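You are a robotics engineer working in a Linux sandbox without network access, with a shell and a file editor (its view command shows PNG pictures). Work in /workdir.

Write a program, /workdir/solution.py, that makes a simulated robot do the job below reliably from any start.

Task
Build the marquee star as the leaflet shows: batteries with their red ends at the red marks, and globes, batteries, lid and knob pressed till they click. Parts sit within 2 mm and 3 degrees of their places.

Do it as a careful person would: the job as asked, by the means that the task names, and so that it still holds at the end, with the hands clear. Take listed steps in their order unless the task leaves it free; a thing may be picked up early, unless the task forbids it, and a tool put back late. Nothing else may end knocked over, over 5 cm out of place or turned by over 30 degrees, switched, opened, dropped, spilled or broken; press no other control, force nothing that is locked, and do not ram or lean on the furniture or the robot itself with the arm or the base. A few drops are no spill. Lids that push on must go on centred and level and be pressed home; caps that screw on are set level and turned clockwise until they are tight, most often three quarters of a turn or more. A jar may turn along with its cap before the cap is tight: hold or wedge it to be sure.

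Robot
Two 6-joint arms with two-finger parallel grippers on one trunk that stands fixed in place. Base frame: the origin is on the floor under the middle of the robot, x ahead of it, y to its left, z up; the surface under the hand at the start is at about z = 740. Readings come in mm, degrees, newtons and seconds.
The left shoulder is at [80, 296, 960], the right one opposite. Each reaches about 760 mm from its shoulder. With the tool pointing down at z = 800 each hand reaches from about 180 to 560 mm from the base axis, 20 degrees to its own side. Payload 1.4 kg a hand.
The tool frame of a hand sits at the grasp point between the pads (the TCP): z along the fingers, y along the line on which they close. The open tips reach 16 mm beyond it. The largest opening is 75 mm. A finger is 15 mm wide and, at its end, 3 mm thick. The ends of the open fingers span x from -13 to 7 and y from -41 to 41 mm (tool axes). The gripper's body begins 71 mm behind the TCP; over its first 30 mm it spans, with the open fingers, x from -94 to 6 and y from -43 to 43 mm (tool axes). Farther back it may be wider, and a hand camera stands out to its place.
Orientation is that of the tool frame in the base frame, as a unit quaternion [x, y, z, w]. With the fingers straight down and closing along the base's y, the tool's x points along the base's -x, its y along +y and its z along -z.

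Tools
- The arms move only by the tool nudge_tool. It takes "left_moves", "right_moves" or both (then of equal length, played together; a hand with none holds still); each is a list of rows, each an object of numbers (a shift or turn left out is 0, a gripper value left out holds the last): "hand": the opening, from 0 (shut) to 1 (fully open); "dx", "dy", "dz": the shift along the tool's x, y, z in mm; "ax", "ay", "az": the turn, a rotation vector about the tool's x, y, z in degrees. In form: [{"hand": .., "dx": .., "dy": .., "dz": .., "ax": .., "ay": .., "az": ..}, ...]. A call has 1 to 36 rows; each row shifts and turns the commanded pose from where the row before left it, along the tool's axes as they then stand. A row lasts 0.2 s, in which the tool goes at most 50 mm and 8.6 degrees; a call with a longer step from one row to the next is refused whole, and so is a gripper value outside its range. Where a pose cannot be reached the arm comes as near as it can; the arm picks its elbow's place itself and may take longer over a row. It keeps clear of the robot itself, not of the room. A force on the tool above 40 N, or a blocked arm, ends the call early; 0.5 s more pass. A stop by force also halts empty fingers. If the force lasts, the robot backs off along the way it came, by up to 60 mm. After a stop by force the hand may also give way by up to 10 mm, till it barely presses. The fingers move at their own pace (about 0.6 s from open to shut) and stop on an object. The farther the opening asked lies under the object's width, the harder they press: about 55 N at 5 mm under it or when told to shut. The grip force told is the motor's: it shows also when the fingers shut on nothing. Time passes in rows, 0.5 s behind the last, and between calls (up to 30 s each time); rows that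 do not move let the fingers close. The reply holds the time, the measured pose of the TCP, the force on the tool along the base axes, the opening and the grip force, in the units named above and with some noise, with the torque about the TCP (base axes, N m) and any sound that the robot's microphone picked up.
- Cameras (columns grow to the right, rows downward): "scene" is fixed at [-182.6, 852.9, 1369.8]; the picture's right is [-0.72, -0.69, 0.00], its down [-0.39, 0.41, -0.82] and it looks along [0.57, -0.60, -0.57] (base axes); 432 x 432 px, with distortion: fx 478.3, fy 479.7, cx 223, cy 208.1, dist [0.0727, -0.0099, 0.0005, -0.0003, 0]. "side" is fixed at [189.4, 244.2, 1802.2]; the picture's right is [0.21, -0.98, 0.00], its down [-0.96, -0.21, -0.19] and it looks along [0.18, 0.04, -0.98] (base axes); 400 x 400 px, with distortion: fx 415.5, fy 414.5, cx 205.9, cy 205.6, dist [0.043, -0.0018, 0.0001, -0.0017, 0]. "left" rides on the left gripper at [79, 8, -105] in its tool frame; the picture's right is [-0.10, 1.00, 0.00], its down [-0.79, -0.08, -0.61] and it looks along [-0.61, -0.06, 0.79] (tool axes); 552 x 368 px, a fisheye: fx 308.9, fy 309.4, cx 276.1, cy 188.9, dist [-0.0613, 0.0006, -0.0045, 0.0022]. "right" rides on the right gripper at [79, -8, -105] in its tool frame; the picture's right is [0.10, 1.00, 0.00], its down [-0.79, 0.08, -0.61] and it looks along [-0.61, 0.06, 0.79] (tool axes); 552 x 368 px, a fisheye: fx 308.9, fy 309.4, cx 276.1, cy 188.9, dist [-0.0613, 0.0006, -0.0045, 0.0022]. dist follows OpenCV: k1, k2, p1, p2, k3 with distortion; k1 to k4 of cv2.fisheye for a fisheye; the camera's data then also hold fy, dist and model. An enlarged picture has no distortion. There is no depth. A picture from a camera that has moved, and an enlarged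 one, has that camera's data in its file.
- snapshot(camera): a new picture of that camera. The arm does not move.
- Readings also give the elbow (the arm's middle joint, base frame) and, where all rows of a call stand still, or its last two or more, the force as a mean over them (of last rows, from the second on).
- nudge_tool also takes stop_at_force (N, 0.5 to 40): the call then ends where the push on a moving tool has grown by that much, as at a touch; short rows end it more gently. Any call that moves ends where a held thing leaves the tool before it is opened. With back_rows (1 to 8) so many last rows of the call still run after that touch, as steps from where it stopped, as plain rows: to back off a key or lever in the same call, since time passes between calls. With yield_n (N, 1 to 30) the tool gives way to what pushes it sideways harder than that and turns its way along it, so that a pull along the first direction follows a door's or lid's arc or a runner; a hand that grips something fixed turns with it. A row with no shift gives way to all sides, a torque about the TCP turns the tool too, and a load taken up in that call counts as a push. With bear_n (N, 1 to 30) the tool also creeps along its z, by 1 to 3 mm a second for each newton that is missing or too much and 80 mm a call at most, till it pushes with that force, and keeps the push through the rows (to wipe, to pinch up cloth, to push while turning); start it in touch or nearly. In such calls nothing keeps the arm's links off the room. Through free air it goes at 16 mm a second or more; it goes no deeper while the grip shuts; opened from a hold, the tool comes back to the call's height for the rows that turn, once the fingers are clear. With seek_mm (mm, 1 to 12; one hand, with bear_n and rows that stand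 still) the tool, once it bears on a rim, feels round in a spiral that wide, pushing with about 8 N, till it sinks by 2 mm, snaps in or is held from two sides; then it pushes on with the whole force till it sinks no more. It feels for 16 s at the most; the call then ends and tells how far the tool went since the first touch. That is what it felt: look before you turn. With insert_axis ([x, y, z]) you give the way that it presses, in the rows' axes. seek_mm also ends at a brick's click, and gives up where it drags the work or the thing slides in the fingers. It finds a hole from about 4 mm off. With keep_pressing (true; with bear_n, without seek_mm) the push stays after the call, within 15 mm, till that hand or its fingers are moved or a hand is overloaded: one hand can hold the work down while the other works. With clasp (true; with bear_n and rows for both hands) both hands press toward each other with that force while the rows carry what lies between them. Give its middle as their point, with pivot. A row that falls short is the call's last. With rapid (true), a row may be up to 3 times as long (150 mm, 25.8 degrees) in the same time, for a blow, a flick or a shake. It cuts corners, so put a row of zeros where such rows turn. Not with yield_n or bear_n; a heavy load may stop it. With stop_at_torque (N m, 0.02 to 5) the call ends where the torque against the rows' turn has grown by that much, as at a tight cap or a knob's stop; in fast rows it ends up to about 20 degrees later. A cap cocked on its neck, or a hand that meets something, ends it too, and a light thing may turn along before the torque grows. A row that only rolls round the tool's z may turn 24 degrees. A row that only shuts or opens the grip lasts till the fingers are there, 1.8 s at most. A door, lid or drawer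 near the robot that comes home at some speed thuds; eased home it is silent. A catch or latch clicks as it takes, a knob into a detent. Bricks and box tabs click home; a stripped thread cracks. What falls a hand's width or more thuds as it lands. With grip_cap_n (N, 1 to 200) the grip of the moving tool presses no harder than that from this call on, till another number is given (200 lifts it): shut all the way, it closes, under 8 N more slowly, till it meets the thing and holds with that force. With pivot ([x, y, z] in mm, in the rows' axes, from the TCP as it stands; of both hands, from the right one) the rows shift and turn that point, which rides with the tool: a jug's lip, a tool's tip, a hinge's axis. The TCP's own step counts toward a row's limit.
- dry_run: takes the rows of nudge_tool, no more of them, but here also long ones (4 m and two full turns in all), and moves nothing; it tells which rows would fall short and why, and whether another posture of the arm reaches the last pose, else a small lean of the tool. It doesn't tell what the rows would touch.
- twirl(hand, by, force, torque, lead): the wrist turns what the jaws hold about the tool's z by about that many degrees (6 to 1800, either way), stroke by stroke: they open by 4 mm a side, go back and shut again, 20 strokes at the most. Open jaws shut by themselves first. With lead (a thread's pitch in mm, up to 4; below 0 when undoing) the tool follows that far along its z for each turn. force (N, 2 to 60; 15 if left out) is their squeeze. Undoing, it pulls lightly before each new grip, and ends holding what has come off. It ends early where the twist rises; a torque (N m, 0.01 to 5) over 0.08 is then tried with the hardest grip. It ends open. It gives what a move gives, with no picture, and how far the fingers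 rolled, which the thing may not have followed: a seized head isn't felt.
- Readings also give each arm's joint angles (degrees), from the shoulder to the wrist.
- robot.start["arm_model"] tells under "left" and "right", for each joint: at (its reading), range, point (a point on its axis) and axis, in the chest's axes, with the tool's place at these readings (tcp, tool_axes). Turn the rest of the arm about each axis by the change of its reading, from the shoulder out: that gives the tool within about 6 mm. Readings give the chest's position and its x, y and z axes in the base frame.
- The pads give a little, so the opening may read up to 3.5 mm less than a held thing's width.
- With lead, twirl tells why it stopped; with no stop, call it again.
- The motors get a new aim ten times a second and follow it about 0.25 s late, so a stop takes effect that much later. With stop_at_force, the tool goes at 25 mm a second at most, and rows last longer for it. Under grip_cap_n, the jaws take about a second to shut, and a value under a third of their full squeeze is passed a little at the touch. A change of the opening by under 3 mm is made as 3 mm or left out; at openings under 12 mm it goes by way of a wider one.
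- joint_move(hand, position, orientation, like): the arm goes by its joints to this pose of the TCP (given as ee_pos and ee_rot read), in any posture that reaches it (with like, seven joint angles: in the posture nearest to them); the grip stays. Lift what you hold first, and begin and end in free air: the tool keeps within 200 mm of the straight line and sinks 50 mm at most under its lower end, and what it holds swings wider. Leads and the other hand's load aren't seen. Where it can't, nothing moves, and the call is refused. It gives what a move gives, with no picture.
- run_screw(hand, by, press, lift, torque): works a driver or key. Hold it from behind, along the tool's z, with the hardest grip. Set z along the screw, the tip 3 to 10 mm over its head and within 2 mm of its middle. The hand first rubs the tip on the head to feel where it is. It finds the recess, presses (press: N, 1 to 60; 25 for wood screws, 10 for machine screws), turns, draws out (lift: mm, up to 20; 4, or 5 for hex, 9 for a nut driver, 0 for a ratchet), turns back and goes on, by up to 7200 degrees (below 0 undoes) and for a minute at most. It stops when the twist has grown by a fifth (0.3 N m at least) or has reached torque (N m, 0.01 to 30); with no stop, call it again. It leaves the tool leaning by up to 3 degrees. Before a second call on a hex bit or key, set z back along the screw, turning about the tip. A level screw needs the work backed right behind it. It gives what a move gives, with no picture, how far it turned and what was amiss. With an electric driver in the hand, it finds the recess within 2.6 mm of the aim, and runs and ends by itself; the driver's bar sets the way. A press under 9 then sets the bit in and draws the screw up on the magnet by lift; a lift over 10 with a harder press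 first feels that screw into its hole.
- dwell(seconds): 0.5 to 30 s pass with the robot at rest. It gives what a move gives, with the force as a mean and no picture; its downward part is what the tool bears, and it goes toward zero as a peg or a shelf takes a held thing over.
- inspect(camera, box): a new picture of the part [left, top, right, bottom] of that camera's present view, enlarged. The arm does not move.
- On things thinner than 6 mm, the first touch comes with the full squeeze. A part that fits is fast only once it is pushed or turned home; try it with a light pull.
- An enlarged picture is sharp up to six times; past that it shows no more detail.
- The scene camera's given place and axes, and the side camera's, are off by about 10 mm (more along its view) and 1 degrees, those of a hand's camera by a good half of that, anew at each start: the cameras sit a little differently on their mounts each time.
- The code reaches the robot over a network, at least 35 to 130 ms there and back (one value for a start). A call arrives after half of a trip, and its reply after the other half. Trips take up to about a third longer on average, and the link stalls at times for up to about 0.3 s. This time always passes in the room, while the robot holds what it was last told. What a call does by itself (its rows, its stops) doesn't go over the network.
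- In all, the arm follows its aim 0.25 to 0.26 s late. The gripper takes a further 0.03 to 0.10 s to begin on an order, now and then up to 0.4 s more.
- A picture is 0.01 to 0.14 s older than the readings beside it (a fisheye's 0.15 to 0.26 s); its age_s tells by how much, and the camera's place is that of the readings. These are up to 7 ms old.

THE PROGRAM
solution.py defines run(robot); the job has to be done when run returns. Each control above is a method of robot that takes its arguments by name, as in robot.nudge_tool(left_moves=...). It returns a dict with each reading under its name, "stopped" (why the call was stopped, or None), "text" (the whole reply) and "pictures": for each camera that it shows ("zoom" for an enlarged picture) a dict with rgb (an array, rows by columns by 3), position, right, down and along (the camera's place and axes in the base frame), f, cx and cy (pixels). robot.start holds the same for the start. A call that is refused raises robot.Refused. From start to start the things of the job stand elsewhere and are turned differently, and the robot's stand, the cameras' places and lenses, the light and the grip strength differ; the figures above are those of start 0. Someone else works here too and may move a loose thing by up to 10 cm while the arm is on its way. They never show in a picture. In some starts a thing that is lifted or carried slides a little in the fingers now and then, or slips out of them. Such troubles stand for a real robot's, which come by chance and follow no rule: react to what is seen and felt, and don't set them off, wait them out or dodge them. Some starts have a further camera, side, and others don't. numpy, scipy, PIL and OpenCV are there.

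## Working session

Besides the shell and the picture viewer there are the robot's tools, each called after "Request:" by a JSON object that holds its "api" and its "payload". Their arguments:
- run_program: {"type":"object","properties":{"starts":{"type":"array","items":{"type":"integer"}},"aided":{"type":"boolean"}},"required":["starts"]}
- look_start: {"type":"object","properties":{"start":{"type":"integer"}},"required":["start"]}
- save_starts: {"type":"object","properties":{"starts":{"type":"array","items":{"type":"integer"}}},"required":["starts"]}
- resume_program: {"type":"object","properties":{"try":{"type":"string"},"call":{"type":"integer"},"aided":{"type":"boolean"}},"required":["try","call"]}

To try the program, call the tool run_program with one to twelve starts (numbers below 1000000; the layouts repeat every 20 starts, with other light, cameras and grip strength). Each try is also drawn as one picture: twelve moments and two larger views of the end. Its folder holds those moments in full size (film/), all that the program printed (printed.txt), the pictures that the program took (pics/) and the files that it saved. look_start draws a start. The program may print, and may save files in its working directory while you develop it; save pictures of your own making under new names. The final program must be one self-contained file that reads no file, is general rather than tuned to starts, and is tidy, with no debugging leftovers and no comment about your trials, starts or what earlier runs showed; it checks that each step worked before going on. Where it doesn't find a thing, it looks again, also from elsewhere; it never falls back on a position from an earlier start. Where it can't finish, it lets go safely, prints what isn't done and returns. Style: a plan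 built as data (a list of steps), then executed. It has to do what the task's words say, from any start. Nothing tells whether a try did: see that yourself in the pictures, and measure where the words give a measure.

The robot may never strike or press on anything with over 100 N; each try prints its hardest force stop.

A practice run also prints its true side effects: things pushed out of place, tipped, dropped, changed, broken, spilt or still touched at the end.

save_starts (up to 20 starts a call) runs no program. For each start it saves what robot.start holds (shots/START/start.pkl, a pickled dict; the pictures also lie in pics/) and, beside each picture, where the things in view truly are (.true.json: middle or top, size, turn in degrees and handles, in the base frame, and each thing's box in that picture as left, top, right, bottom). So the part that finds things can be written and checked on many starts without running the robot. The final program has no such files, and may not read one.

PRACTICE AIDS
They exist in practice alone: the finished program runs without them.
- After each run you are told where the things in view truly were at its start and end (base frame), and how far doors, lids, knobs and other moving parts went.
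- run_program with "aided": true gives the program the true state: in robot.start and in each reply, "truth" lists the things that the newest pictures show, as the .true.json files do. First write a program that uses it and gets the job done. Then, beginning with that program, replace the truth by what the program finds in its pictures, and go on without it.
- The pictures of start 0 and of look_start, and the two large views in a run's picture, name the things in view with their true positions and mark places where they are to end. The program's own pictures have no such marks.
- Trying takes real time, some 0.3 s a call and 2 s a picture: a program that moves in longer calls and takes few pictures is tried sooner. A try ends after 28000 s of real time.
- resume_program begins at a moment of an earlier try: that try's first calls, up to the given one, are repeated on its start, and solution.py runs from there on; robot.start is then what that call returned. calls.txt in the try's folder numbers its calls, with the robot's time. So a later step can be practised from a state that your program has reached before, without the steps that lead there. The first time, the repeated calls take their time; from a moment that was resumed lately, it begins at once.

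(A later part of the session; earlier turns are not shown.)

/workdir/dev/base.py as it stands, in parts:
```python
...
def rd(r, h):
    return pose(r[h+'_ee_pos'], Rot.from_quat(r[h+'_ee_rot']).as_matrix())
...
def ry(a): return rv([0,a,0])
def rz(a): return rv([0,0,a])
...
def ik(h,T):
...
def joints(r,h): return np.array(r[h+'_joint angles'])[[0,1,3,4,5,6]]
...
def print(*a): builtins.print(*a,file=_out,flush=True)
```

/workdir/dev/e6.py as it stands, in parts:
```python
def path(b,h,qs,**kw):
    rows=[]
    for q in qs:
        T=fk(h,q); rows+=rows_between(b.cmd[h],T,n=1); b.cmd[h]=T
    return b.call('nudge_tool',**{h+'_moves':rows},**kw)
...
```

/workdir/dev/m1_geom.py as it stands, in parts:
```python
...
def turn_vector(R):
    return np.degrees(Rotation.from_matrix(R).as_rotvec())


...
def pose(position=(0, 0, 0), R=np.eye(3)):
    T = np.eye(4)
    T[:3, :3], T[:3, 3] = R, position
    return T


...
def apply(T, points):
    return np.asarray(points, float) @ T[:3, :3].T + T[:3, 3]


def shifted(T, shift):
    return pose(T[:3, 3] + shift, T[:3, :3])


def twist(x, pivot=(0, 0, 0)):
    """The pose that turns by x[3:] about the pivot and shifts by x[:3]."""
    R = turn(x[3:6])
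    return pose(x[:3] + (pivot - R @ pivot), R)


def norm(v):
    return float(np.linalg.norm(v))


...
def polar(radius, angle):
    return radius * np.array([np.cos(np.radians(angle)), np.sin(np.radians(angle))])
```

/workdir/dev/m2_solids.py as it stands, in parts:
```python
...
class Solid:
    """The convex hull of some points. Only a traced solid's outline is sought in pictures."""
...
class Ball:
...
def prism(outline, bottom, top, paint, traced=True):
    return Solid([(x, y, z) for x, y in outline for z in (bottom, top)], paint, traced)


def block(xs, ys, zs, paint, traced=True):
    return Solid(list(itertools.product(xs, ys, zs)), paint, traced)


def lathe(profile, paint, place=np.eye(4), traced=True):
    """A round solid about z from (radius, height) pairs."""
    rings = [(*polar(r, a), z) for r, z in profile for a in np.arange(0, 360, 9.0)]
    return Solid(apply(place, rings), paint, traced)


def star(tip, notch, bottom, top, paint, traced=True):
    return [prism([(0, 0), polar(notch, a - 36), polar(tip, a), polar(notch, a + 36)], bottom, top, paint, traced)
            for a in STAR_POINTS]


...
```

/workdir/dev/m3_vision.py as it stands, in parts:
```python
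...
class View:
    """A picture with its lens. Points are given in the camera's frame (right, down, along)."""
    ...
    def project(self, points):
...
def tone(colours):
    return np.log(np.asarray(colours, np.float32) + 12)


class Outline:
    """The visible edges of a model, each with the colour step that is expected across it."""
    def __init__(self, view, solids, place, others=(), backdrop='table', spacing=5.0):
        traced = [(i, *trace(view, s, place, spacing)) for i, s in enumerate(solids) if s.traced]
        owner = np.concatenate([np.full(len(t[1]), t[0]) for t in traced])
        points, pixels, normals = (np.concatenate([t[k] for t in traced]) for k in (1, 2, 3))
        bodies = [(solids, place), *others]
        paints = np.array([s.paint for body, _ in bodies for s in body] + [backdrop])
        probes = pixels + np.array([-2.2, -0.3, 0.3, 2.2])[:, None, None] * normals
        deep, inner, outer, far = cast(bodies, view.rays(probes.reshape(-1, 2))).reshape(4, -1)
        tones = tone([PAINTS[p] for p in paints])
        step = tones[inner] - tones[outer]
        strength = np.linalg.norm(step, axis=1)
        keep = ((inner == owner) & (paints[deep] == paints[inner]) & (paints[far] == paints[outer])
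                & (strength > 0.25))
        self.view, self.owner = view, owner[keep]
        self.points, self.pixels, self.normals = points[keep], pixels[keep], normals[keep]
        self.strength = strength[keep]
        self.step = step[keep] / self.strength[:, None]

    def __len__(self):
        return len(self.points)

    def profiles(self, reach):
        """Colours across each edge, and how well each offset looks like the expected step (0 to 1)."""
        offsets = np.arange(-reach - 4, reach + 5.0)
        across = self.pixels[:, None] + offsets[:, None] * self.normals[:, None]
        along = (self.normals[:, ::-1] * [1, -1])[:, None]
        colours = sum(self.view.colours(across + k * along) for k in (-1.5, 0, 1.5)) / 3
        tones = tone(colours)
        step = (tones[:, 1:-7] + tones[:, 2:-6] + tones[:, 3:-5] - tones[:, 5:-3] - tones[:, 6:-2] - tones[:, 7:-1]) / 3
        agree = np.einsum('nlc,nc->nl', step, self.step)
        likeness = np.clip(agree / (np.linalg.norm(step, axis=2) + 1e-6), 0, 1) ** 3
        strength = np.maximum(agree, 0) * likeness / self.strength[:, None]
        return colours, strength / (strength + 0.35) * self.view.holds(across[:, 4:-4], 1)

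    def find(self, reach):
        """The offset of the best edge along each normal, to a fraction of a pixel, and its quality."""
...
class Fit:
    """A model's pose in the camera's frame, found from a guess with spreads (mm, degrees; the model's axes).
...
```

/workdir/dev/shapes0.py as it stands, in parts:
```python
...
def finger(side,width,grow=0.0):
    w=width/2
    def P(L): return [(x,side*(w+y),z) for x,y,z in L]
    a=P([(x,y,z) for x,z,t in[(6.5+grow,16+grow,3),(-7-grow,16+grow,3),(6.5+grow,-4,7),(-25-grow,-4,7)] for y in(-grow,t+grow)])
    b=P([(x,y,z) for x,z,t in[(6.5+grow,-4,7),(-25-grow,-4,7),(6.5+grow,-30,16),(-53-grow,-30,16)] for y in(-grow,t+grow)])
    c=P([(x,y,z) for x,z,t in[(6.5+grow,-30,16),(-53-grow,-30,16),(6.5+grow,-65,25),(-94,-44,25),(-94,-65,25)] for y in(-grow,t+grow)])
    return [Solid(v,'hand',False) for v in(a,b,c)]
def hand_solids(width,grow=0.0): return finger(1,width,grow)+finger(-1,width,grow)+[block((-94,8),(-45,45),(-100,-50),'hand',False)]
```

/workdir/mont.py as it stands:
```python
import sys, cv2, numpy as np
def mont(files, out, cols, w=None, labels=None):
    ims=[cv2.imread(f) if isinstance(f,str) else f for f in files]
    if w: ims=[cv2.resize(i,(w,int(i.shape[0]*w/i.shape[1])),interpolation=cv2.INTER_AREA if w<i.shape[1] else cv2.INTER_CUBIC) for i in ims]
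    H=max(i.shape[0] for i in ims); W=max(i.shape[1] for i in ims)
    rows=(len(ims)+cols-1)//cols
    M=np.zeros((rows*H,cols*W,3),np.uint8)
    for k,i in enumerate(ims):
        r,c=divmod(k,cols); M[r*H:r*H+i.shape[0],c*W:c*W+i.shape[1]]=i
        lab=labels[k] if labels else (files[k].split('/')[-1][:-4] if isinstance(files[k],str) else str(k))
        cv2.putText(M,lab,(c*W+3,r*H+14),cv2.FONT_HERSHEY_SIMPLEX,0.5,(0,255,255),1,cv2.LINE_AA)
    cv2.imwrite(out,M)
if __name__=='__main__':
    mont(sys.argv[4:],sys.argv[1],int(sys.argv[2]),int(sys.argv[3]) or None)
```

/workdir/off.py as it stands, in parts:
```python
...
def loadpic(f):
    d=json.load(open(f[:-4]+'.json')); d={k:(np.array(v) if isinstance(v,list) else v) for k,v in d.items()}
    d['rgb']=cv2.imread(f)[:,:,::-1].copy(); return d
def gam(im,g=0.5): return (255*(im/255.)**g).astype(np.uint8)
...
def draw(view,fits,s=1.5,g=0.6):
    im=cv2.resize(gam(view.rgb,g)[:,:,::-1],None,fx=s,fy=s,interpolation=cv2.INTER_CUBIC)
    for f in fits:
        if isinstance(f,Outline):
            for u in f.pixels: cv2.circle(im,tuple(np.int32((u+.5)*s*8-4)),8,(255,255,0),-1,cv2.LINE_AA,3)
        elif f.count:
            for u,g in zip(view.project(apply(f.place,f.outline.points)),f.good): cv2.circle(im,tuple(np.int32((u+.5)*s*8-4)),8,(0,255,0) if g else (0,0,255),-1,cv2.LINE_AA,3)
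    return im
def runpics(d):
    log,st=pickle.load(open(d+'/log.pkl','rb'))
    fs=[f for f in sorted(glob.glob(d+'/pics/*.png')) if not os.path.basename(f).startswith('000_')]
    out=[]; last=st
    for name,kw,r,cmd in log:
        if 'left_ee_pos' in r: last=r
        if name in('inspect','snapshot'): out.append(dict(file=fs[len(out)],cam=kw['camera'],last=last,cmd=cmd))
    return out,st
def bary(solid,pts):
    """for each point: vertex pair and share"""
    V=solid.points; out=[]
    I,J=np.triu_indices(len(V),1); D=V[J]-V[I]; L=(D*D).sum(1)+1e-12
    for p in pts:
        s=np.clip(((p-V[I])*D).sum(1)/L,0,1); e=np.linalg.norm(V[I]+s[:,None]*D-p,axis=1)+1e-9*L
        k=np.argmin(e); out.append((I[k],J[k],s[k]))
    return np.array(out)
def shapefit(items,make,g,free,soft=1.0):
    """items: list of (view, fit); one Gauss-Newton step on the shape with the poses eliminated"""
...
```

```bash
cd /workdir; cat > t.py <<'E'
exec(open('off.py').read())
for run in sorted(glob.glob('runs/008*'))[1:]:
    pics,st=runpics(run)
    for i,p in enumerate(pics):
        if i//9 in (0,3): continue
        M=rd(p['last'],'left'); c=p['cmd']['left']
        qc=ik('left',c); q=joints(p['last'],'left')
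        print(i//9,M[:3,3]-c[:3,3],turn_vector(M[:3,:3]@c[:3,:3].T),'qc',qc,'q',q)
E
python t.py; grep -n -m3 -A1 nudge runs/008_start3/calls.txt | cut -c1-600
```

```text
1 [ 2.47 -0.38  5.49] [-0.52 -0.52 -0.28] qc [28.35 42.2  83.4  44.5  91.45  8.23] q [28.2 41.6 83.1 44.7 91.2  7.9]
1 [0.95 1.85 3.93] [-0.73 -0.24  0.06] qc [28.33 42.44 83.23 44.43 91.44  8.2 ] q [27.9 41.6 83.7 44.2 90.8  7.8]
1 [1.87 0.06 6.25] [-0.54 -0.5  -0.03] qc [28.11 42.36 83.16 44.58 91.4   7.99] q [27.9 41.6 83.  44.8 91.1  7.7]
1 [1.28 0.61 3.52] [-0.64 -0.37  0.07] qc [28.27 42.09 83.97 44.04 91.43  8.15] q [27.9 41.4 84.3 43.8 91.   8. ]
1 [3.01 0.18 6.04] [-0.54 -0.63 -0.27] qc [28.23 41.97 83.9  44.23 91.42  8.11] q [28.  41.2 83.7 44.3 91.2  7.6]
1 [2.22 0.82 4.08] [-0.42 -0.54 -0.15] qc [28.26 42.39 83.17 44.54 91.43  8.14] q [28.  41.8 83.1 44.5 91.2  7.8]
1 [2.87 0.07 6.54] [-0.76 -0.48 -0.07] qc [28.19 42.28 83.41 44.4  91.42  8.07] q [27.8 41.6 83.1 44.6 90.8  7.7]
1 [1.96 0.94 5.05] [-0.75 -0.48 -0.18] qc [28.15 42.   83.96 44.14 91.41  8.03] q [27.7 41.1 84.3 43.9 90.8  7.5]
1 [2.64 0.63 6.19] [-0.61 -0.39 -0.29] qc [28.25 42.53 82.95 44.62 91.43  8.13] q [27.8 41.8 82.7 44.9 90.9  7.5]
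2 [ 2.13 -0.04  5.73] [-0.77 -0.59 -0.18] qc [28.4  42.21 83.47 44.42 91.45  8.27] q [28.1 41.4 83.6 44.3 90.9  7.9]
2 [1.42 0.27 4.28] [-0.42 -0.54 -0.15] qc [28.   42.45 83.34 44.31 91.39  7.88] q [27.8 41.8 83.5 44.2 91.2  7.6]
2 [2.18 0.68 3.96] [-0.77 -0.46  0.06] qc [28.41 42.33 83.41 44.37 91.45  8.28] q [28.  41.7 83.6 44.  91.   8.1]
2 [ 2.84 -0.41  5.55] [-0.98 -0.44 -0.2 ] qc [28.04 42.43 83.51 44.16 91.39  7.92] q [27.7 41.7 83.4 44.  90.6  7.5]
2 [ 2.05 -0.52  5.88] [-0.9  -0.56  0.05] qc [28.2  42.07 83.76 44.27 91.42  8.08] q [27.9 41.2 83.9 44.1 90.8  8. ]
2 [ 1.01 -0.45  5.75] [-0.54 -0.63 -0.27] qc [28.23 42.72 82.84 44.54 91.42  8.11] q [28.1 41.7 83.3 44.3 91.2  7.8]
2 [0.72 0.93 3.43] [-0.76 -0.48 -0.07] qc [28.15 42.57 83.03 44.5  91.41  8.03] q [27.8 41.6 83.9 43.8 90.9  7.7]
2 [0.13 0.98 3.74] [-0.84 -0.22  0.05] qc [28.23 41.92 83.94 44.25 91.42  8.1 ] q [27.9 41.  84.6 43.9 90.7  7.8]
2 [1.52 0.54 4.32] [-0.69 -0.72 -0.06] qc [28.01 42.37 83.32 44.4  91.39  7.89] q [27.8 41.3 84.  43.8 91.1  7.6]
4 [-2.99  1.17 -0.67] [-0.09  0.11  0.1 ] qc [28.19 42.77 82.92 44.41 91.42  8.07] q [28.2 42.2 84.1 43.9 91.3  8.2]
4 [-4.12  1.83 -1.99] [ 0.1   0.43 -0.12] qc [28.36 42.11 83.71 44.28 91.45  8.23] q [28.4 41.7 85.  43.8 91.4  8.2]
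4 [-3.09  2.21 -2.13] [0.04 0.2  0.11] qc [28.29 42.61 83.12 44.37 91.43  8.16] q [28.2 42.2 84.4 43.7 91.4  8.2]
4 [-1.06  1.11 -0.87] [-0.09 -0.   -0.12] qc [28.16 42.27 83.67 44.17 91.41  8.03] q [28.1 42.  84.4 43.7 91.2  7.8]
4 [-2.76  0.18 -2.28] [-0.18  0.13 -0.13] qc [28.07 42.23 83.52 44.34 91.4   7.94] q [28.2 41.9 84.6 43.5 91.2  7.9]
4 [-2.8   2.35 -0.9 ] [-0.05  0.22 -0.13] qc [28.24 42.32 83.63 44.15 91.43  8.12] q [28.1 41.8 84.8 43.7 91.3  7.9]
4 [-1.33  1.39 -0.95] [-0.21  0.02 -0.02] qc [28.37 42.28 83.77 44.05 91.45  8.24] q [28.3 41.9 84.8 43.3 91.3  8.1]
4 [-2.54  2.16 -0.83] [-0.1   0.11  0.21] qc [28.3  42.28 83.55 44.27 91.44  8.17] q [28.2 41.7 84.7 43.7 91.4  8.2]
4 [-2.92  2.68 -0.97] [-0.08  0.11 -0.01] qc [28.02 42.46 83.08 44.56 91.39  7.9 ] q [27.9 41.8 84.4 43.9 91.2  7.8]
5 [-0.38  1.31  6.15] [-0.78 -0.59 -0.07] qc [28.12 42.36 83.17 44.58 91.4   8.  ] q [27.9 40.8 84.3 44.  91.   7.7]
5 [-0.47  0.8   5.27] [-0.65 -0.61 -0.28] qc [28.16 42.57 83.41 44.12 91.41  8.04] q [28.  41.2 84.6 43.4 91.1  7.7]
5 [-0.17 -0.24  5.2 ] [-0.56 -0.63 -0.05] qc [28.3  42.53 83.44 44.13 91.44  8.17] q [28.3 41.3 84.4 43.6 91.3  8.1]
5 [-0.02  0.04  5.61] [-0.53 -0.52 -0.16] qc [28.1  42.32 83.69 44.09 91.4   7.98] q [28.  41.3 84.2 44.  91.1  7.8]
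5 [1.09 0.72 5.85] [-0.53 -0.52 -0.16] qc [28.14 42.58 83.33 44.18 91.41  8.02] q [27.9 41.5 83.8 44.1 91.2  7.7]
5 [0.61 0.4  6.31] [-0.55 -0.63 -0.16] qc [28.15 42.7  83.03 44.38 91.41  8.02] q [28.  41.5 83.6 44.1 91.2  7.8]
5 [0.46 0.13 4.8 ] [-0.44 -0.65 -0.15] qc [28.26 42.6  82.87 44.63 91.43  8.14] q [28.2 41.6 83.6 44.2 91.3  8. ]
5 [-0.36  0.72  5.2 ] [-0.72 -0.37 -0.3 ] qc [28.29 42.28 83.81 44.01 91.43  8.17] q [28.1 41.1 84.6 43.8 90.9  7.8]
5 [0.88 0.03 6.28] [-0.72 -0.37 -0.3 ] qc [28.17 42.45 82.96 44.69 91.41  8.05] q [27.9 41.5 83.1 44.8 90.9  7.6]
1:1 1.8 s nudge_tool
2:2 3.9 s nudge_tool
3:3 5.7 s nudge_tool
4-4 5.7 s inspect
```

```bash
cd /workdir; cat > t.py <<'E'
exec(open('off.py').read())
ims=[];labs=[]
for s in range(20):
    f=f'shots/{s}/pics/000_side.png'
    if not os.path.exists(f): continue
    p=loadpic(f); X,Y=np.meshgrid(np.arange(850,50,-2.5),np.arange(800,-600,-2.5),indexing='ij')
    P=np.stack([X,Y,np.full_like(X,745)],-1)-p['position']; C=P@np.array([p['right'],p['down'],p['along']]).T
    u=cv2.projectPoints(C.reshape(-1,3),np.zeros(3),np.zeros(3),np.array([[p['f'],0,p['cx']],[0,p['fy'],p['cy']],[0,0,1.]]),p['dist'])[0].reshape(*X.shape,2).astype(np.float32)
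    im=gam(cv2.remap(p['rgb'],u[...,0],u[...,1],cv2.INTER_CUBIC),0.7)[:,:,::-1].copy()
    for x in range(100,850,100): cv2.line(im,(0,int((850-x)/2.5)),(8,int((850-x)/2.5)),(0,255,255))
    for y in (300,-300): cv2.circle(im,(int((800-y)/2.5),int((850-60)/2.5)),int(500/2.5),(255,255,0))
    ims.append(im);labs.append(str(s))
print(labs)
mont(ims[:9],'v/a.png',3,None,labs)
E
python t.py
```

```text
['0', '1', '2', '3', '4', '5', '6', '7', '8', '9', '10', '11', '12', '13', '14', '15', '16', '17', '18', '19']
```

View /workdir/v/a.png

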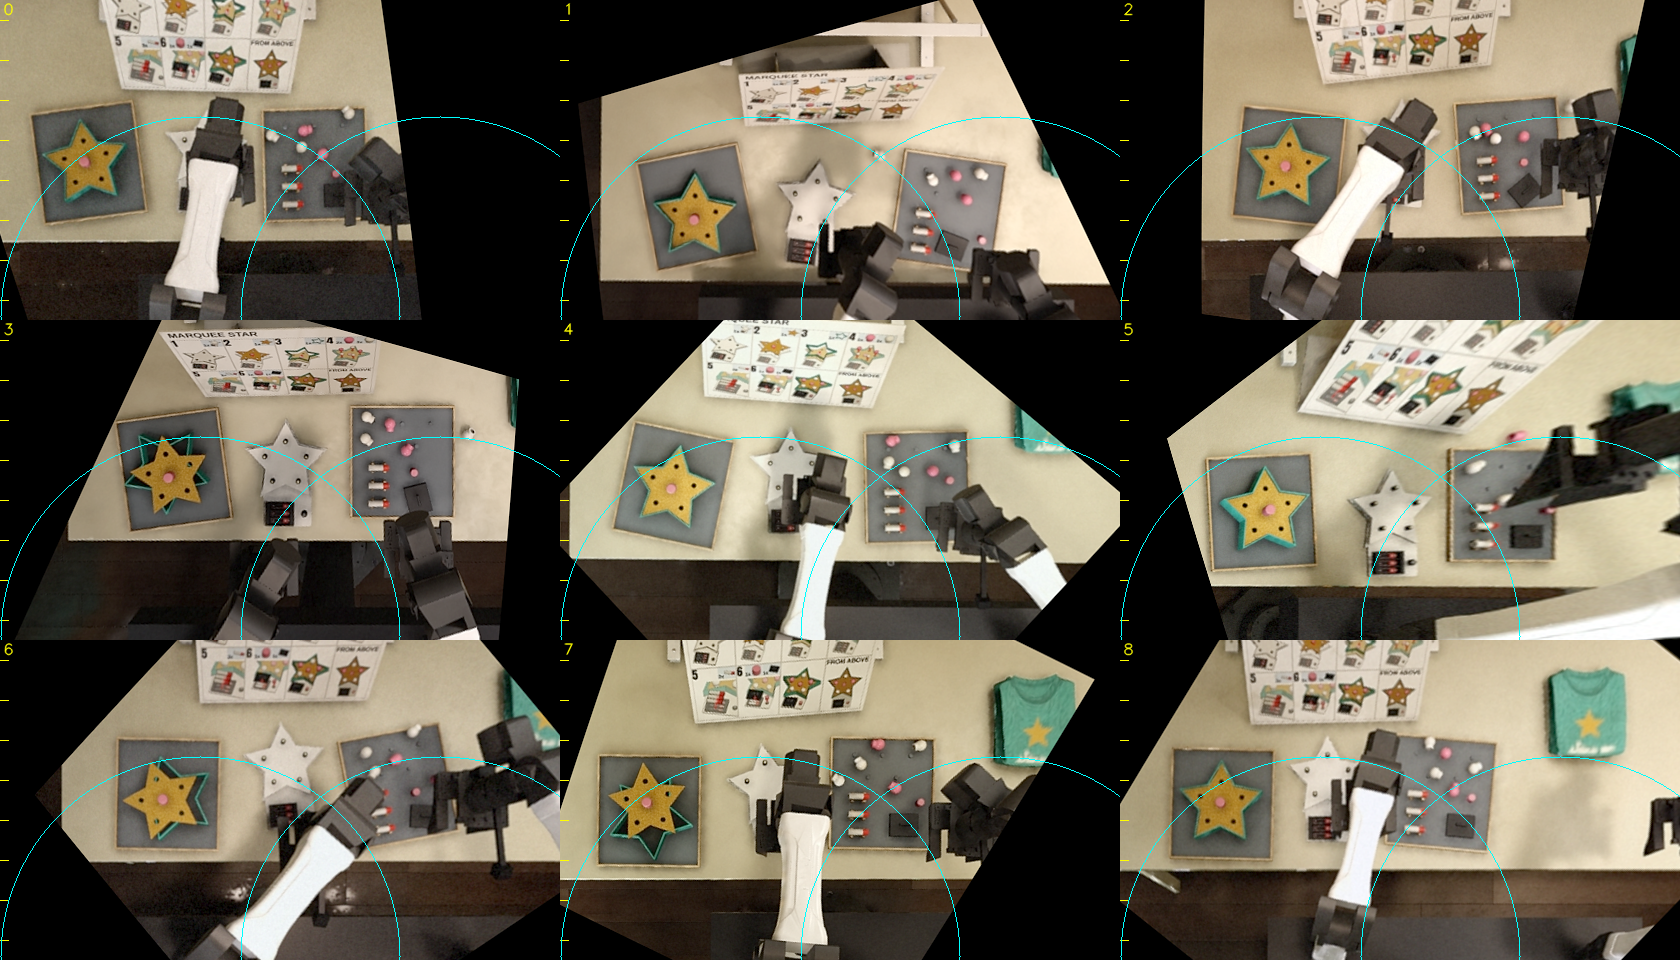

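```bash
cd /workdir; cat >> off.py <<'E'
def truth(s):
    th={}
    for f in glob.glob(f'shots/{s}/pics/*.true.json'):
        for x in json.load(open(f))['things']: th[(x['name'],tuple(x['centre']))]=x
    return list(th.values())
E
cat > t.py <<'E'
exec(open('off.py').read())
from collections import defaultdict
D=defaultdict(list)
for s in range(20):
    th=truth(s); tr=[t for t in th if t['name']=='globe tray'][0]; T=inv(pose(tr['centre'],rz(tr['yaw'])))
    b=[t for t in th if t['name']=='star backboard'][0]; B=inv(pose(b['centre'],rz(b['yaw'])))
    for t in th:
        n=t['name']
        if n=='battery' or n in('battery lid','dimmer knob') or ('e globe' in n or 'k globe' in n) and t['tilt']==0: D[n].append(apply(T,t['centre'])[:2].round().astype(int).tolist())
        elif 'globe' not in n and n not in('star backboard','glitter liner','star rim'): D[n].append((s,(np.array(t['centre'])-b['centre']).astype(int).tolist(),int(t['yaw'])) if n!='star tray' else int(t['yaw'])); D[n+' size']=[t['size'],t['foot_top_z']]
for k,v in D.items(): print(k,sorted(v)[::(5 if k=='battery' else 1)] if 'size' not in k else v)
ims=[]
for s in range(20):
    t=[t for t in json.load(open(f'shots/{s}/pics/000_scene.true.json'))['things'] if 'leaflet' in t['name']]
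    for cam in ('left','right'):
        t=[t for t in json.load(open(f'shots/{s}/pics/000_{cam}.true.json'))['things'] if 'leaflet' in t['name']]
    ims.append(gam(cv2.imread(f'shots/{s}/pics/000_left.png'),0.7))
mont(ims[:12],'v/a.png',4,450,[str(i) for i in range(12)])
E
python t.py
```

```text
Traceback (most recent call last):
  File "/workdir/t.py", line 5, in <module>
    th=truth(s); tr=[t for t in th if t['name']=='globe tray'][0]; T=inv(pose(tr['centre'],rz(tr['yaw'])))
                    ~~~~~~~~~~~~~~~~~~~~~~~~~~~~~~~~~~~~~~~~~~^^^
IndexError: list index out of range
```

View /workdir/v/a.png

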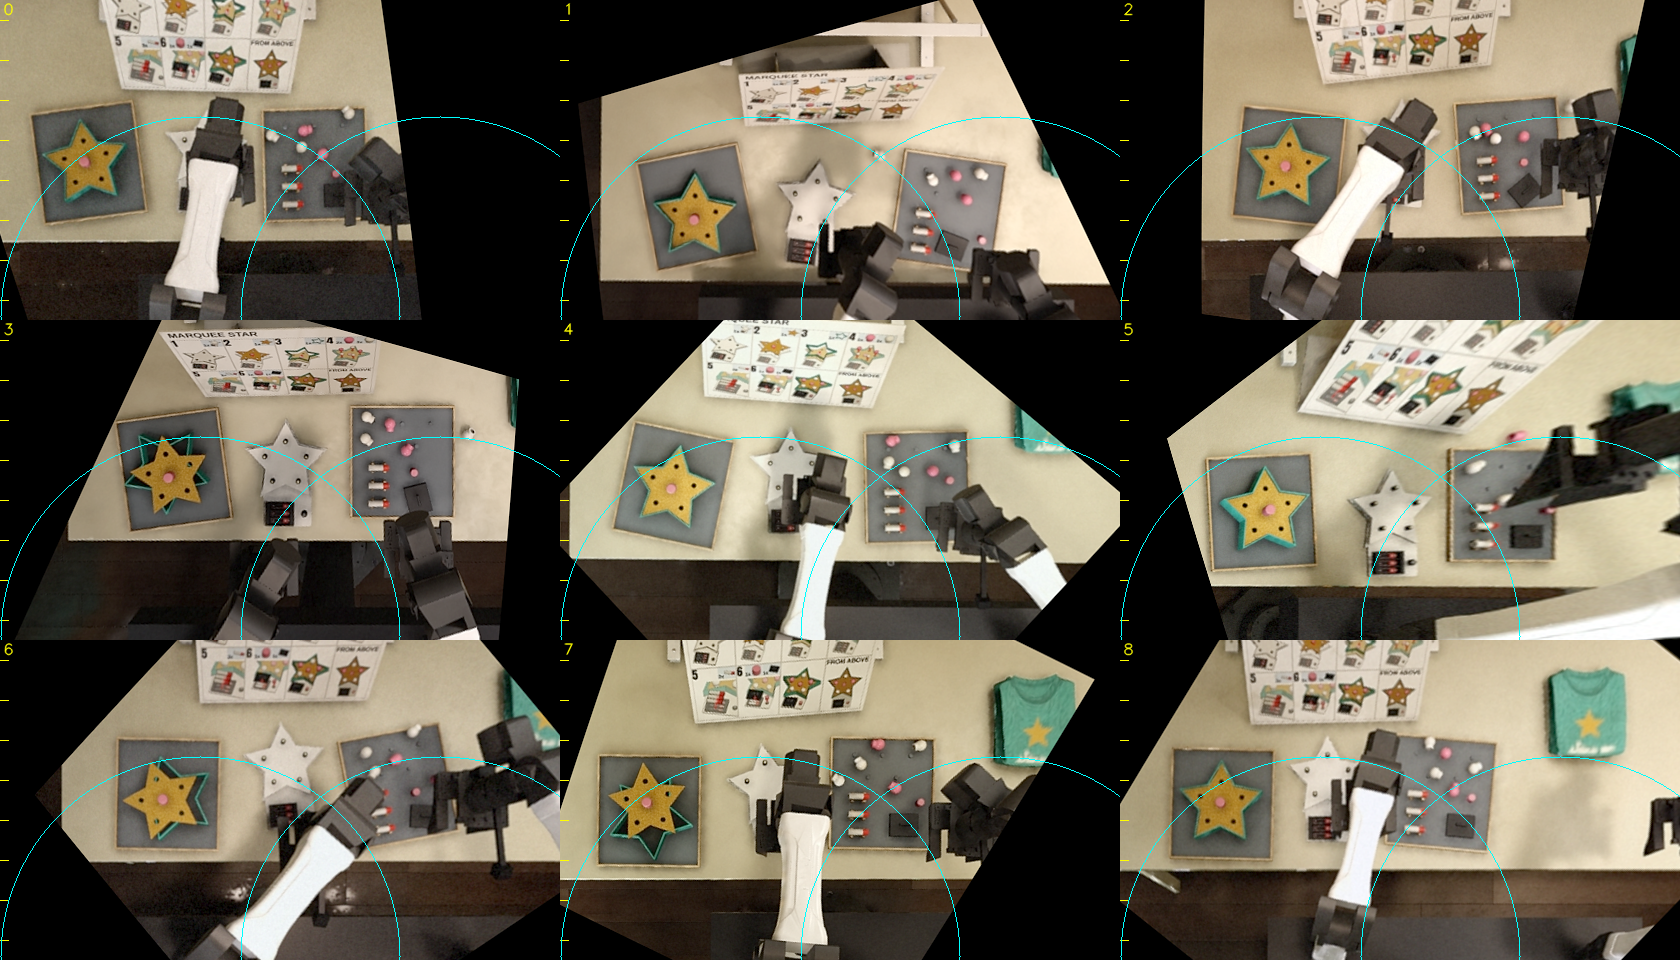

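```bash
cd /workdir; rm v/a.png; sed -i "s/    th=truth(s); tr=/    th=truth(s)\n    if not any(t['name']=='globe tray' for t in th): print('no tray',s); continue\n    tr=/" t.py; python t.py
```

```text
no tray 17
white globe [[-69, 95], [-35, 40], [-35, 40], [-35, 41], [-35, 41], [-34, 41]]
battery [[-61, -99], [-61, -55], [-61, -10], [-60, -99], [-60, -98], [-60, -55], [-60, -55], [-60, -54], [-60, -11], [-60, -11], [-60, -10], [-59, -99]]
battery lid [[21, -82], [27, -101], [31, -86], [32, -90], [38, -91], [48, -86], [50, -52], [54, -79], [54, -78], [54, -78], [54, -78], [55, -79], [55, -78], [55, -78], [55, -78], [55, -78], [55, -78], [56, -77], [69, -76]]
dimmer knob [[-3, -4], [18, -15], [18, 3], [24, 0], [27, -23], [32, -22], [35, -23], [48, -26], [64, -11], [75, -8], [75, -7], [78, 11], [78, 15], [89, -40], [91, -55], [91, -23], [97, -3], [98, -14], [115, 3]]
star tray [-103, -101, -98, -97, -94, -92, -91, -91, -91, -89, -89, -89, -88, -87, -87, -83, -82, -78]
star tray size [[260.0, 280.0, 26.0], [740.0, 766.0]]
marquee leaflet [(0, [268, -9, 122], -92), (1, [320, -33, 122], -87), (2, [289, -13, 122], -84), (3, [289, -7, 122], -89), (4, [291, 1, 122], -94), (5, [340, 9, 122], -98), (10, [269, 0, 122], -88), (13, [330, -17, 122], -93), (14, [277, -12, 122], -88), (16, [341, 5, 122], -90), (18, [303, -13, 122], -87)]
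marquee leaflet size [[420.0, 193.0, 265.0], [740.0, 1005.0]]
pink globe [[-1, 95], [0, 95], [0, 96], [0, 96], [1, 95], [1, 95], [35, 40], [35, 40], [35, 40]]
folded teal t-shirt [(8, [182, -644, 20], -89), (9, [213, -665, 20], -89), (9, [223, -661, -1], -91)]
folded teal t-shirt size [[189.0, 229.0, 21.0], [738.0, 762.0]]
```

```bash
cd /workdir; cat > dev/shapes1.py <<'E'
P=dict(lR=99.4,lr=52.7,lt=2.0,hr=7.5,br=10.0,bz=19.0,bc=1.5,
       rR=107.8,rr=57.1,iR=101.5,ir=53.8,rz=26.0,
       gr=12.0,nr=8.6,nz=17.5,
       ar=7.0,a0=-25.0,a1=10.0,a2=23.5,
       dw=35.0,dh=28.5,dz=8.0,kr=9.0,kz=16.0,kc=1.2,
       tw=130.0,th=140.0,te=5.0,tz=12.0)
def liner_solids(g):
    s=star(g['lR'],g['lr'],0,g['lt'],'gold')
    s+=[lathe([(g['hr'],g['lt']-.3),(g['hr'],g['lt']+.05)],'black',pose([*polar(54,a),0])) for a in STAR_POINTS]
    return s+[lathe([(g['br'],g['lt']),(g['br'],g['bz']-g['bc']),(g['br']-g['bc'],g['bz'])],'pink')]
def rim_solids(g):
    return [prism([polar(g['rR'],a),polar(g['rr'],a+k),polar(g['ir'],a+k),polar(g['iR'],a)],0,g['rz'],'teal') for a in STAR_POINTS for k in(-36,36)]
def globe_solids(g,paint='pink'):
    return [Ball(g['gr'],paint),lathe([(g['nr'],-6),(g['nr'],-g['nz'])],paint)]
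def battery_solids(g):
    at=pose(R=ry(90))
    return [lathe([(g['ar'],g['a0']),(g['ar'],g['a1'])],'white',at),lathe([(g['ar'],g['a1']),(g['ar'],g['a2'])],'red',at),lathe([(2.6,g['a2']),(2.6,25)],'steel',at,False)]
def lid_solids(g):
    return [block((-g['dw'],g['dw']),(-g['dh'],g['dh']),(0,g['dz']),'black'),block((-13,13),(-3,3),(g['dz'],18),'black')]
def knob_solids(g):
    return [lathe([(g['kr'],0),(g['kr'],g['kz']-g['kc']),(g['kr']-g['kc'],g['kz'])],'pink')]
def tray_solids(g):
    w,h,e=g['tw'],g['th'],g['te']
    return [block((e-w,w-e),(e-h,h-e),(0,6),'felt',False)]+[block(X,Y,(0,g['tz']),'wood') for k in(-1,1) for X,Y in(((k*w,k*(w-e)),(-h,h)),((-w,w),(k*h,k*(h-e))))]
E
cat > t.py <<'E'
exec(open('off.py').read()); exec(open('dev/shapes1.py').read())
pics,st=runpics('runs/004_start0'); pics={os.path.basename(p['file'])[:3]:p for p in pics}
th={}
for t in truth(0): th.setdefault(t['name'],[]).append(t)
def at(t,z): return pose([*t['centre'][:2],z],rz(t['yaw']))
ST=at(th['star tray'][0],740); GT=at(th['globe tray'][0],740)
W={'liner':(liner_solids,at(th['glitter liner'][0],766)@pose([0,-9.5,0])),'rim':(rim_solids,at(th['star rim'][0],746)@pose([0,-10.3,0])),
   'lid':(lid_solids,at(th['battery lid'][0],746)),'knob':(knob_solids,at(th['dimmer knob'][0],746)),
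   'battery':(battery_solids,at([t for t in th['battery'] if t['centre'][0]==333][0],760)),'globe':(globe_solids,pose([454,-2,758],rz(62)@ry(90)))}
jobs=[('022','liner'),('024','liner'),('022','rim'),('024','rim'),('028','lid'),('028','knob'),('029','knob'),('031','knob'),('032','globe'),('034','battery'),('037','battery')]
g=dict(P); items=[]
for n,k in jobs:
    p=pics[n]; v=View(loadpic(p['file'])); C=inv(v.read); best=None
    gs=[W[k][1]] if k!='globe' else [pose([454,-2,758],rz(a)@ry(90)) for a in range(0,360,30)]
    for G0 in gs:
      for d in ([0,0,0],[0,0,15],[0,0,-15]):
        M=shifted(C@G0,d)
        for reach in(25,4,2):
            D=M@inv(G0); oth=[(hand_solids(75),C@rd(p['last'],p['cam'])),(tray_solids(g),D@ST),(tray_solids(g),D@GT)]+[(W[o][0](g),D@W[o][1]) for o in('liner','rim') if o!=k] if k!='globe' else []
            f=Fit(v,W[k][0](g),M,[20,20,20,3,3,5] if k!='globe' else [20,20,20,15,15,1],oth,'felt' if k=='globe' else 'table',reach=reach); M=f.place
        if best is None or f.share>best.share: best=f; bo=oth
    items.append([n,k,v,best,bo]); print(n,k,round(best.share,2),best.count)
free={'liner':['lr','lt','hr','br','bc'],'rim':['rr','iR','ir'],'lid':['dh','dz'],'knob':['kz','kc'],'globe':['nr','nz'],'battery':['ar','a1']}
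for k,fr in free.items():
    L=[i for i in items if i[1]==k]
    for it in range(6):
        g,sd,rs=shapefit([(i[2],i[3]) for i in L],W[k][0],g,fr)
        for i in L: i[3]=Fit(i[2],W[k][0](g),i[3].place,[20,20,20,3,3,5] if k!='globe' else [20,20,20,15,15,1],i[4],'felt' if k=='globe' else 'table',reach=1.5)
    print(k,{a:(round(g[a],2),round(sd[a],2)) for a in fr},rs.std().round(2),[round(i[3].share,2) for i in L])
ims=[]
for n in ('022','024','028','032','034','031'):
    L=[i for i in items if i[0]==n]; ims.append(draw(L[0][2],[i[3] for i in L],1.0))
mont(ims,'v/a.png',3)
E
python t.py
```

```text
022 liner 0.69 257
024 liner 0.39 272
022 rim 0.76 369
024 rim 0.93 147
028 lid 0.98 185
028 knob 0.8 59
029 knob 0.82 110
031 knob 0.74 145
032 globe 0.87 184
034 battery 0.99 182
037 battery 0.95 176
liner {'lr': (np.float64(52.5), np.float64(0.11)), 'lt': (np.float64(3.13), np.float64(0.62)), 'hr': (np.float64(6.8), np.float64(0.05)), 'br': (np.float64(10.82), np.float64(0.07)), 'bc': (np.float64(0.66), np.float64(0.62))} 0.47 [0.67, 0.49]
rim {'rr': (np.float64(57.32), np.float64(0.1)), 'iR': (np.float64(101.27), np.float64(0.18)), 'ir': (np.float64(53.77), np.float64(0.09))} 0.26 [0.74, 0.95]
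lid {'dh': (np.float64(28.63), np.float64(0.06)), 'dz': (np.float64(8.39), np.float64(0.41))} 0.34 [0.99]
knob {'kz': (np.float64(15.9), np.float64(0.71)), 'kc': (np.float64(1.3), np.float64(0.71))} 0.48 [0.81, 0.83, 0.74]
globe {'nr': (np.float64(8.58), np.float64(0.03)), 'nz': (np.float64(16.88), np.float64(0.05))} 0.46 [0.96]
battery {'ar': (np.float64(7.11), np.float64(0.02)), 'a1': (np.float64(9.76), np.float64(0.1))} 0.32 [0.89, 0.91]
```

View /workdir/v/a.png

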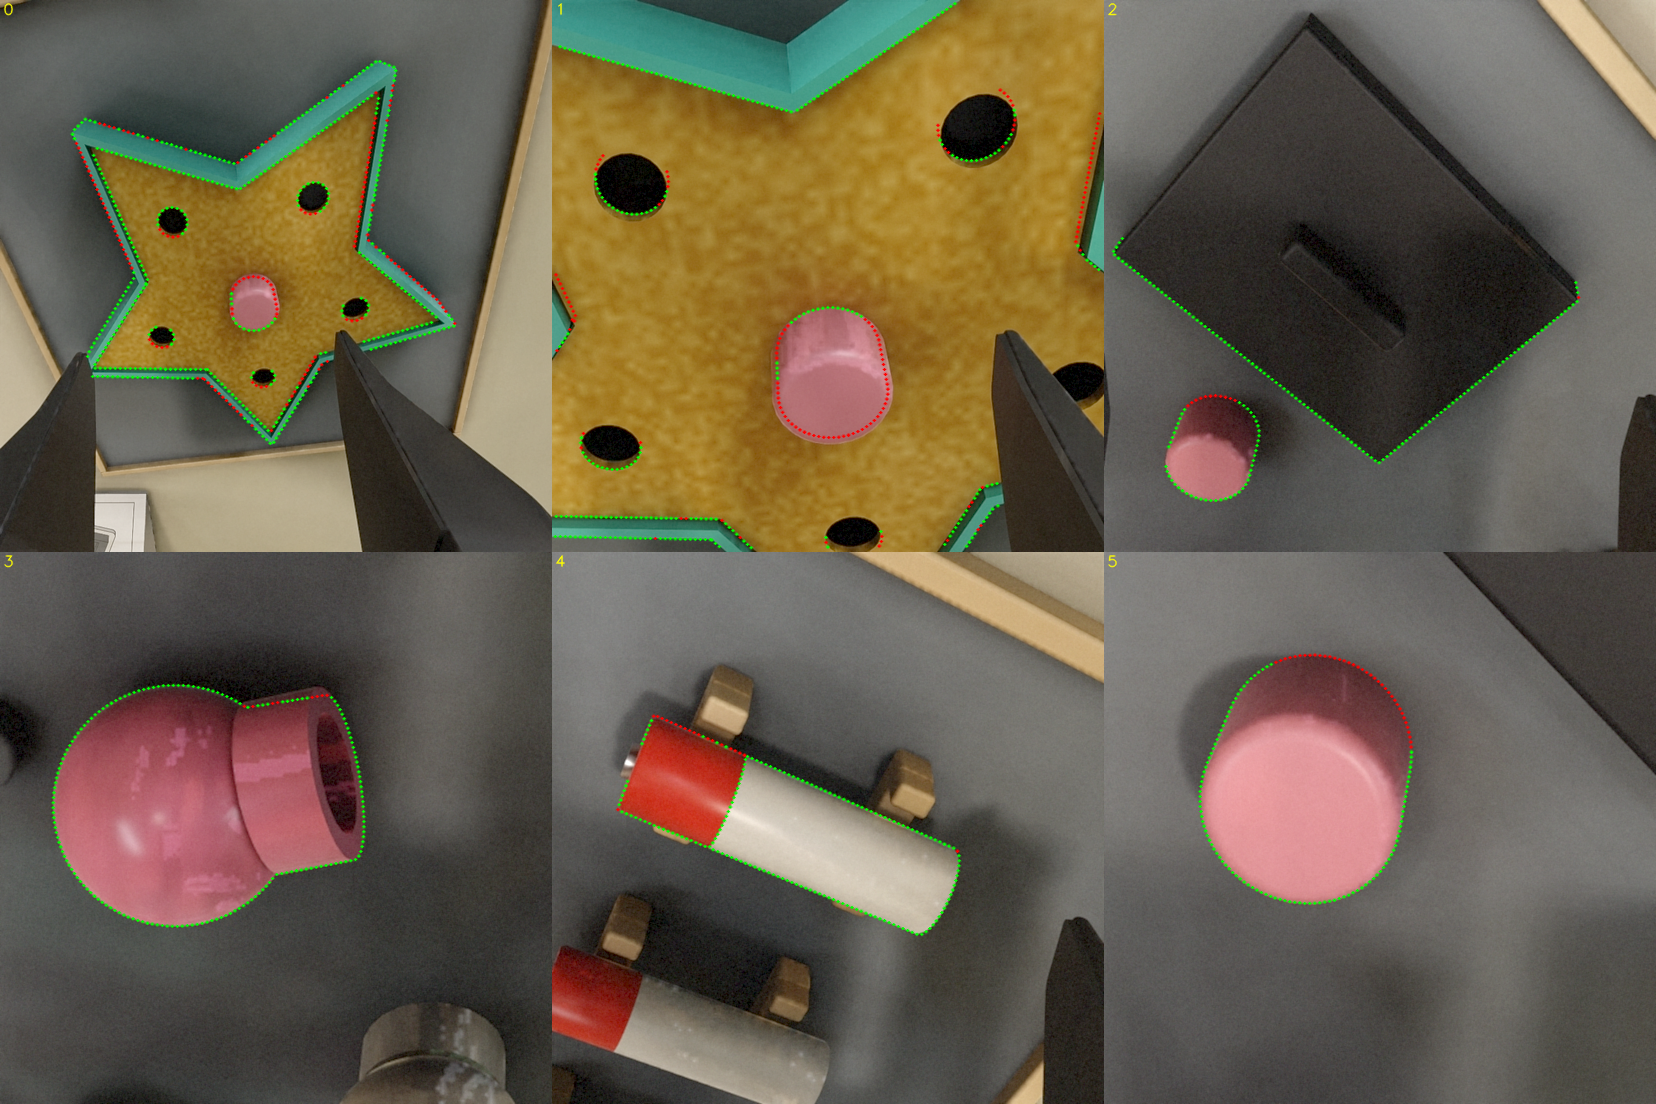

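```bash
cd /workdir; cat > t.py <<'E'
exec(open('off.py').read())
data=pickle.load(open('cal2.pkl','rb')); X,_=data['runs/006_start3','left']
print(X)
E=twist(np.array([-4.94,1.71,-2.85,-0.3,0.15,0.33]))
pics,st=runpics('runs/007_start3'); ims=[]
for p in pics[:4]:
    if 'zoom' not in p['file']: continue
    v=View(loadpic(p['file'])); w=p['last']['left_width']; print(w)
    im=cv2.resize(gam(v.rgb,0.45)[:,:,::-1],None,fx=1.1,fy=1.1,interpolation=cv2.INTER_CUBIC)
    for s in finger(1,w)+finger(-1,w):
        for u in v.project(apply(inv(X@E),s.points)): cv2.circle(im,tuple(np.int32((u+.5)*1.1)),2,(0,0,255),-1)
    ims.append(im)
mont(ims,'v/a.png',3)
E
python t.py
```

```text
[[  -0.1    -0.79   -0.61   78.65]
 [   1.     -0.08   -0.06    7.48]
 [   0.     -0.61    0.79 -103.74]
 [   0.      0.      0.      1.  ]]
75.0
45.1
24.9
```

View /workdir/v/a.png

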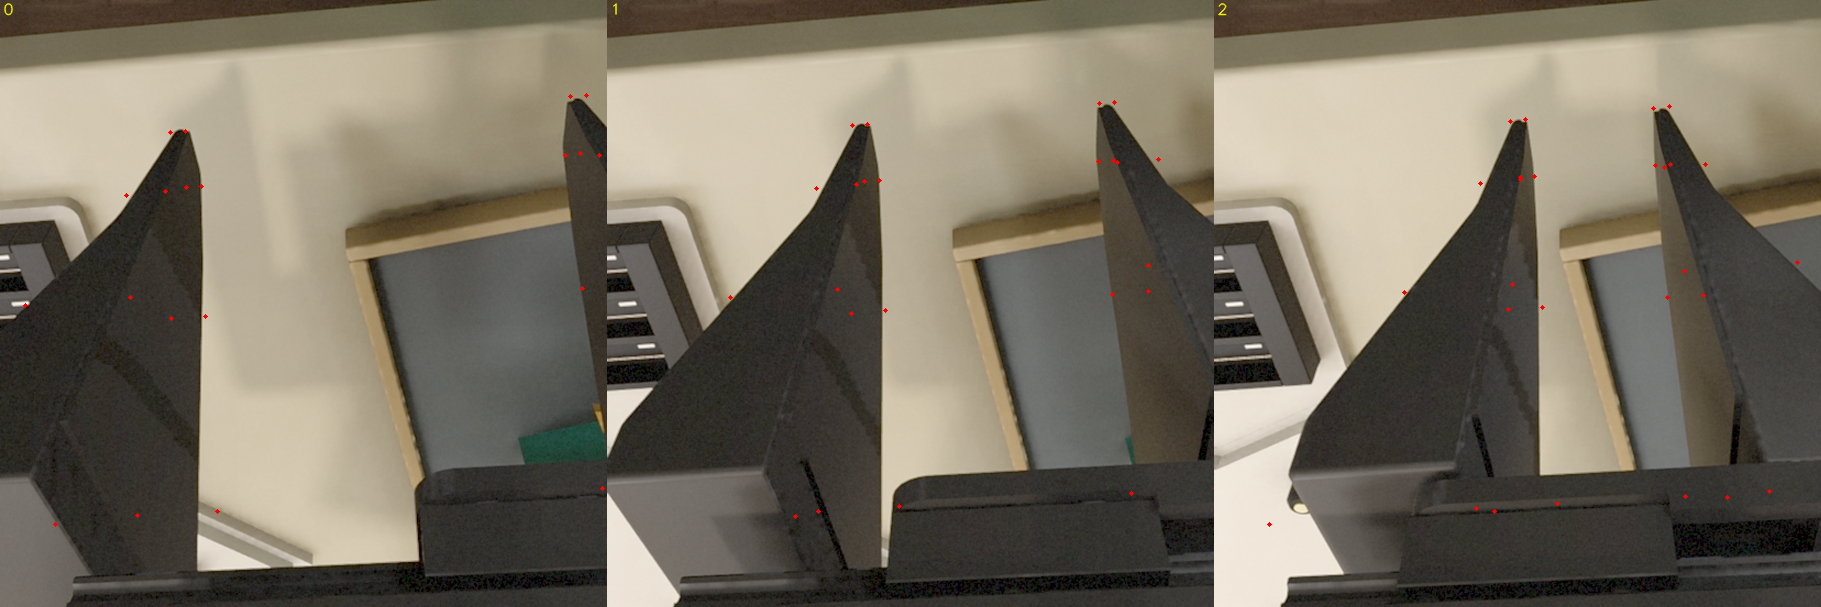

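```bash
cd /workdir; python - <<'E'
s=open('dev/m3_vision.py').read()
old=s[s.index("        tones = tone([PAINTS[p] for p in paints])"):s.index("    def __len__(self):")]
new='''        tones = tone([PAINTS[p] for p in paints])
        step = tones[inner] - tones[outer]
        # The more two paints differ in hue, the less it counts which of them is lit more brightly.
        dimming = 1 - np.clip(0.12 / (np.linalg.norm(step - step.mean(1, keepdims=True), axis=1) + 1e-6), 0.2, 1)
        step = step - (dimming * step.mean(1))[:, None]
        strength = np.linalg.norm(step, axis=1)
        keep = ((inner == owner) & (paints[deep] == paints[inner]) & (paints[far] == paints[outer])
                & (strength > 0.2))
        self.view, self.owner, self.dimming = view, owner[keep], dimming[keep]
        self.points, self.pixels, self.normals = points[keep], pixels[keep], normals[keep]
        self.strength = strength[keep]
        self.step = step[keep] / self.strength[:, None]

'''
s=s.replace(old,new)
s=s.replace("        tones = tone(colours)\n","        tones = tone(colours)\n        tones -= self.dimming[:, None, None] * tones.mean(2, keepdims=True)\n")
open('dev/m3_vision.py','w').write(s)
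E
cat > t.py <<'E'
exec(open('off.py').read())
from scipy.optimize import least_squares
data=pickle.load(open('cal2.pkl','rb'))
EY={('3','left'):[-4.94,1.71,-2.85,-0.3,0.15,0.33],('19','left'):[-4.4,1.71,0.26,-0.39,-0.4,0.13],('19','right'):[-0.2,1.25,2.55,-0.26,-0.28,-0.41],('11','left'):[0.92,0.84,1.86,-0.28,-0.05,-0.47],('11','right'):[3.06,-10.64,5.01,0.21,0.21,-0.46],('3','right'):[-1.59,-0.6,4.52,-0.01,0.19,0.24]}
def tips(g,w):
    out=[]
    for side in(1,-1):
        a=[(x,side*(w/2+y),z) for z,xs,ys in((g['z0'],(g['xp'],g['x0']),(g['i0'],g['t0'])),(-5,(g['xp'],g['x1']),(g['i1'],g['t1']))) for x in xs for y in ys]
        out.append(Solid(a,'hand'))
    return out
def rest(w): return [s for k in(1,-1) for s in finger(k,w,0.3)[1:]]+[block((-94,8),(-45,45),(-100,-50),'hand',False)]
g=dict(z0=15.7,xp=6.5,x0=-7,x1=-24,t0=2.6,t1=6.2,i0=0,i1=0)
L=[]
X,_=data['runs/006_start3','left']; M=inv(X@twist(np.array(EY['3','left'])))
for p in runpics('runs/007_start3')[0][:5]:
    if 'zoom' in p['file']: L.append((View(loadpic(p['file'])),p['last']['left_width']))
free=['z0','x0','x1','t0','t1','i0','i1']
for it in range(6):
    rows=[];rs=[]
    for v,w in L:
        S=tips(g,w); o=Outline(v,S+rest(w),M,spacing=2); off,q=o.find(6 if it<3 else 3); m=q>0.3
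        J=[]
        for k in free:
            S2=tips(dict(g,**{k:g[k]+.01}),w); dP=np.zeros_like(o.points)
            for i in(0,1):
                idx=np.flatnonzero(o.owner==i); B=bary(S[i],o.points[idx]); d=S2[i].points-S[i].points; dP[idx]=d[B[:,0].astype(int)]*(1-B[:,2:])+d[B[:,1].astype(int)]*B[:,2:]
            J.append(((v.project(apply(M,o.points+dP))-o.pixels)*o.normals).sum(1)/.01)
        rows.append(np.array(J).T[m]); rs.append(off[m])
    J=np.vstack(rows); r=np.concatenate(rs); W=1/(1+r*r/4)
    d=np.linalg.solve(J.T@(W[:,None]*J)+np.eye(len(free))*30,J.T@(W*r)); g.update({k:g[k]+x for k,x in zip(free,d)})
print({k:round(float(x),2) for k,x in g.items()},r.std())
def eye(v,w,X):
    M=inv(X)
    for reach in(8,2):
        f=Fit(v,tips(g,w)+rest(w),M,[.5,.5,.5,5,5,5] if 0 else [6,6,6,.01,.01,.01],reach=reach); M=f.place
    return f
for v,w in L: f=eye(v,w,X@twist(np.r_[0,0,0,EY['3','left'][3:]])); print(w,round(f.share,2),f.spread[:3],(inv(M)@f.place)[:3,3])
for (s,h),e in EY.items():
    X,_=data[f'runs/006_start{s}',h]; v=View(loadpic(f'shots/{s}/pics/000_{h}.png')); f=eye(v,75,X@twist(np.r_[0,0,0,e[3:]]))
    print(s,h,round(f.share,2),f.spread[:3],(X@twist(np.array(e))@f.place)[:3,3])
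E
python t.py
```

```text
{'z0': 16.23, 'xp': 6.5, 'x0': -7.14, 'x1': -25.56, 't0': 2.23, 't1': 6.22, 'i0': -0.2, 'i1': 0.39} 1.399074150368603
75.0 0.79 [0.05 0.02 0.13] [-0.67 -0.33  0.56]
45.1 0.73 [0.07 0.02 0.19] [-0.43 -0.14  0.27]
24.9 0.85 [0.14 0.02 0.33] [ 0.76 -0.02 -1.64]
8.1 1.0 [0.32 0.02 0.64] [ 3.03  0.14 -5.54]
3 left 0.93 [0.12 0.05 0.28] [-0.54 -0.55  0.27]
19 left 0.98 [0.11 0.06 0.28] [ 0.49 -0.86 -1.65]
19 right 0.98 [0.11 0.05 0.24] [-1.04 -0.77 -0.72]
11 left 1.0 [0.11 0.05 0.25] [ 0.4  -0.28 -0.28]
11 right 0.48 [0.24 0.08 0.41] [ 2.83 -0.4   3.62]
3 right 0.93 [0.11 0.05 0.25] [ 1.61  0.24 -1.68]
```

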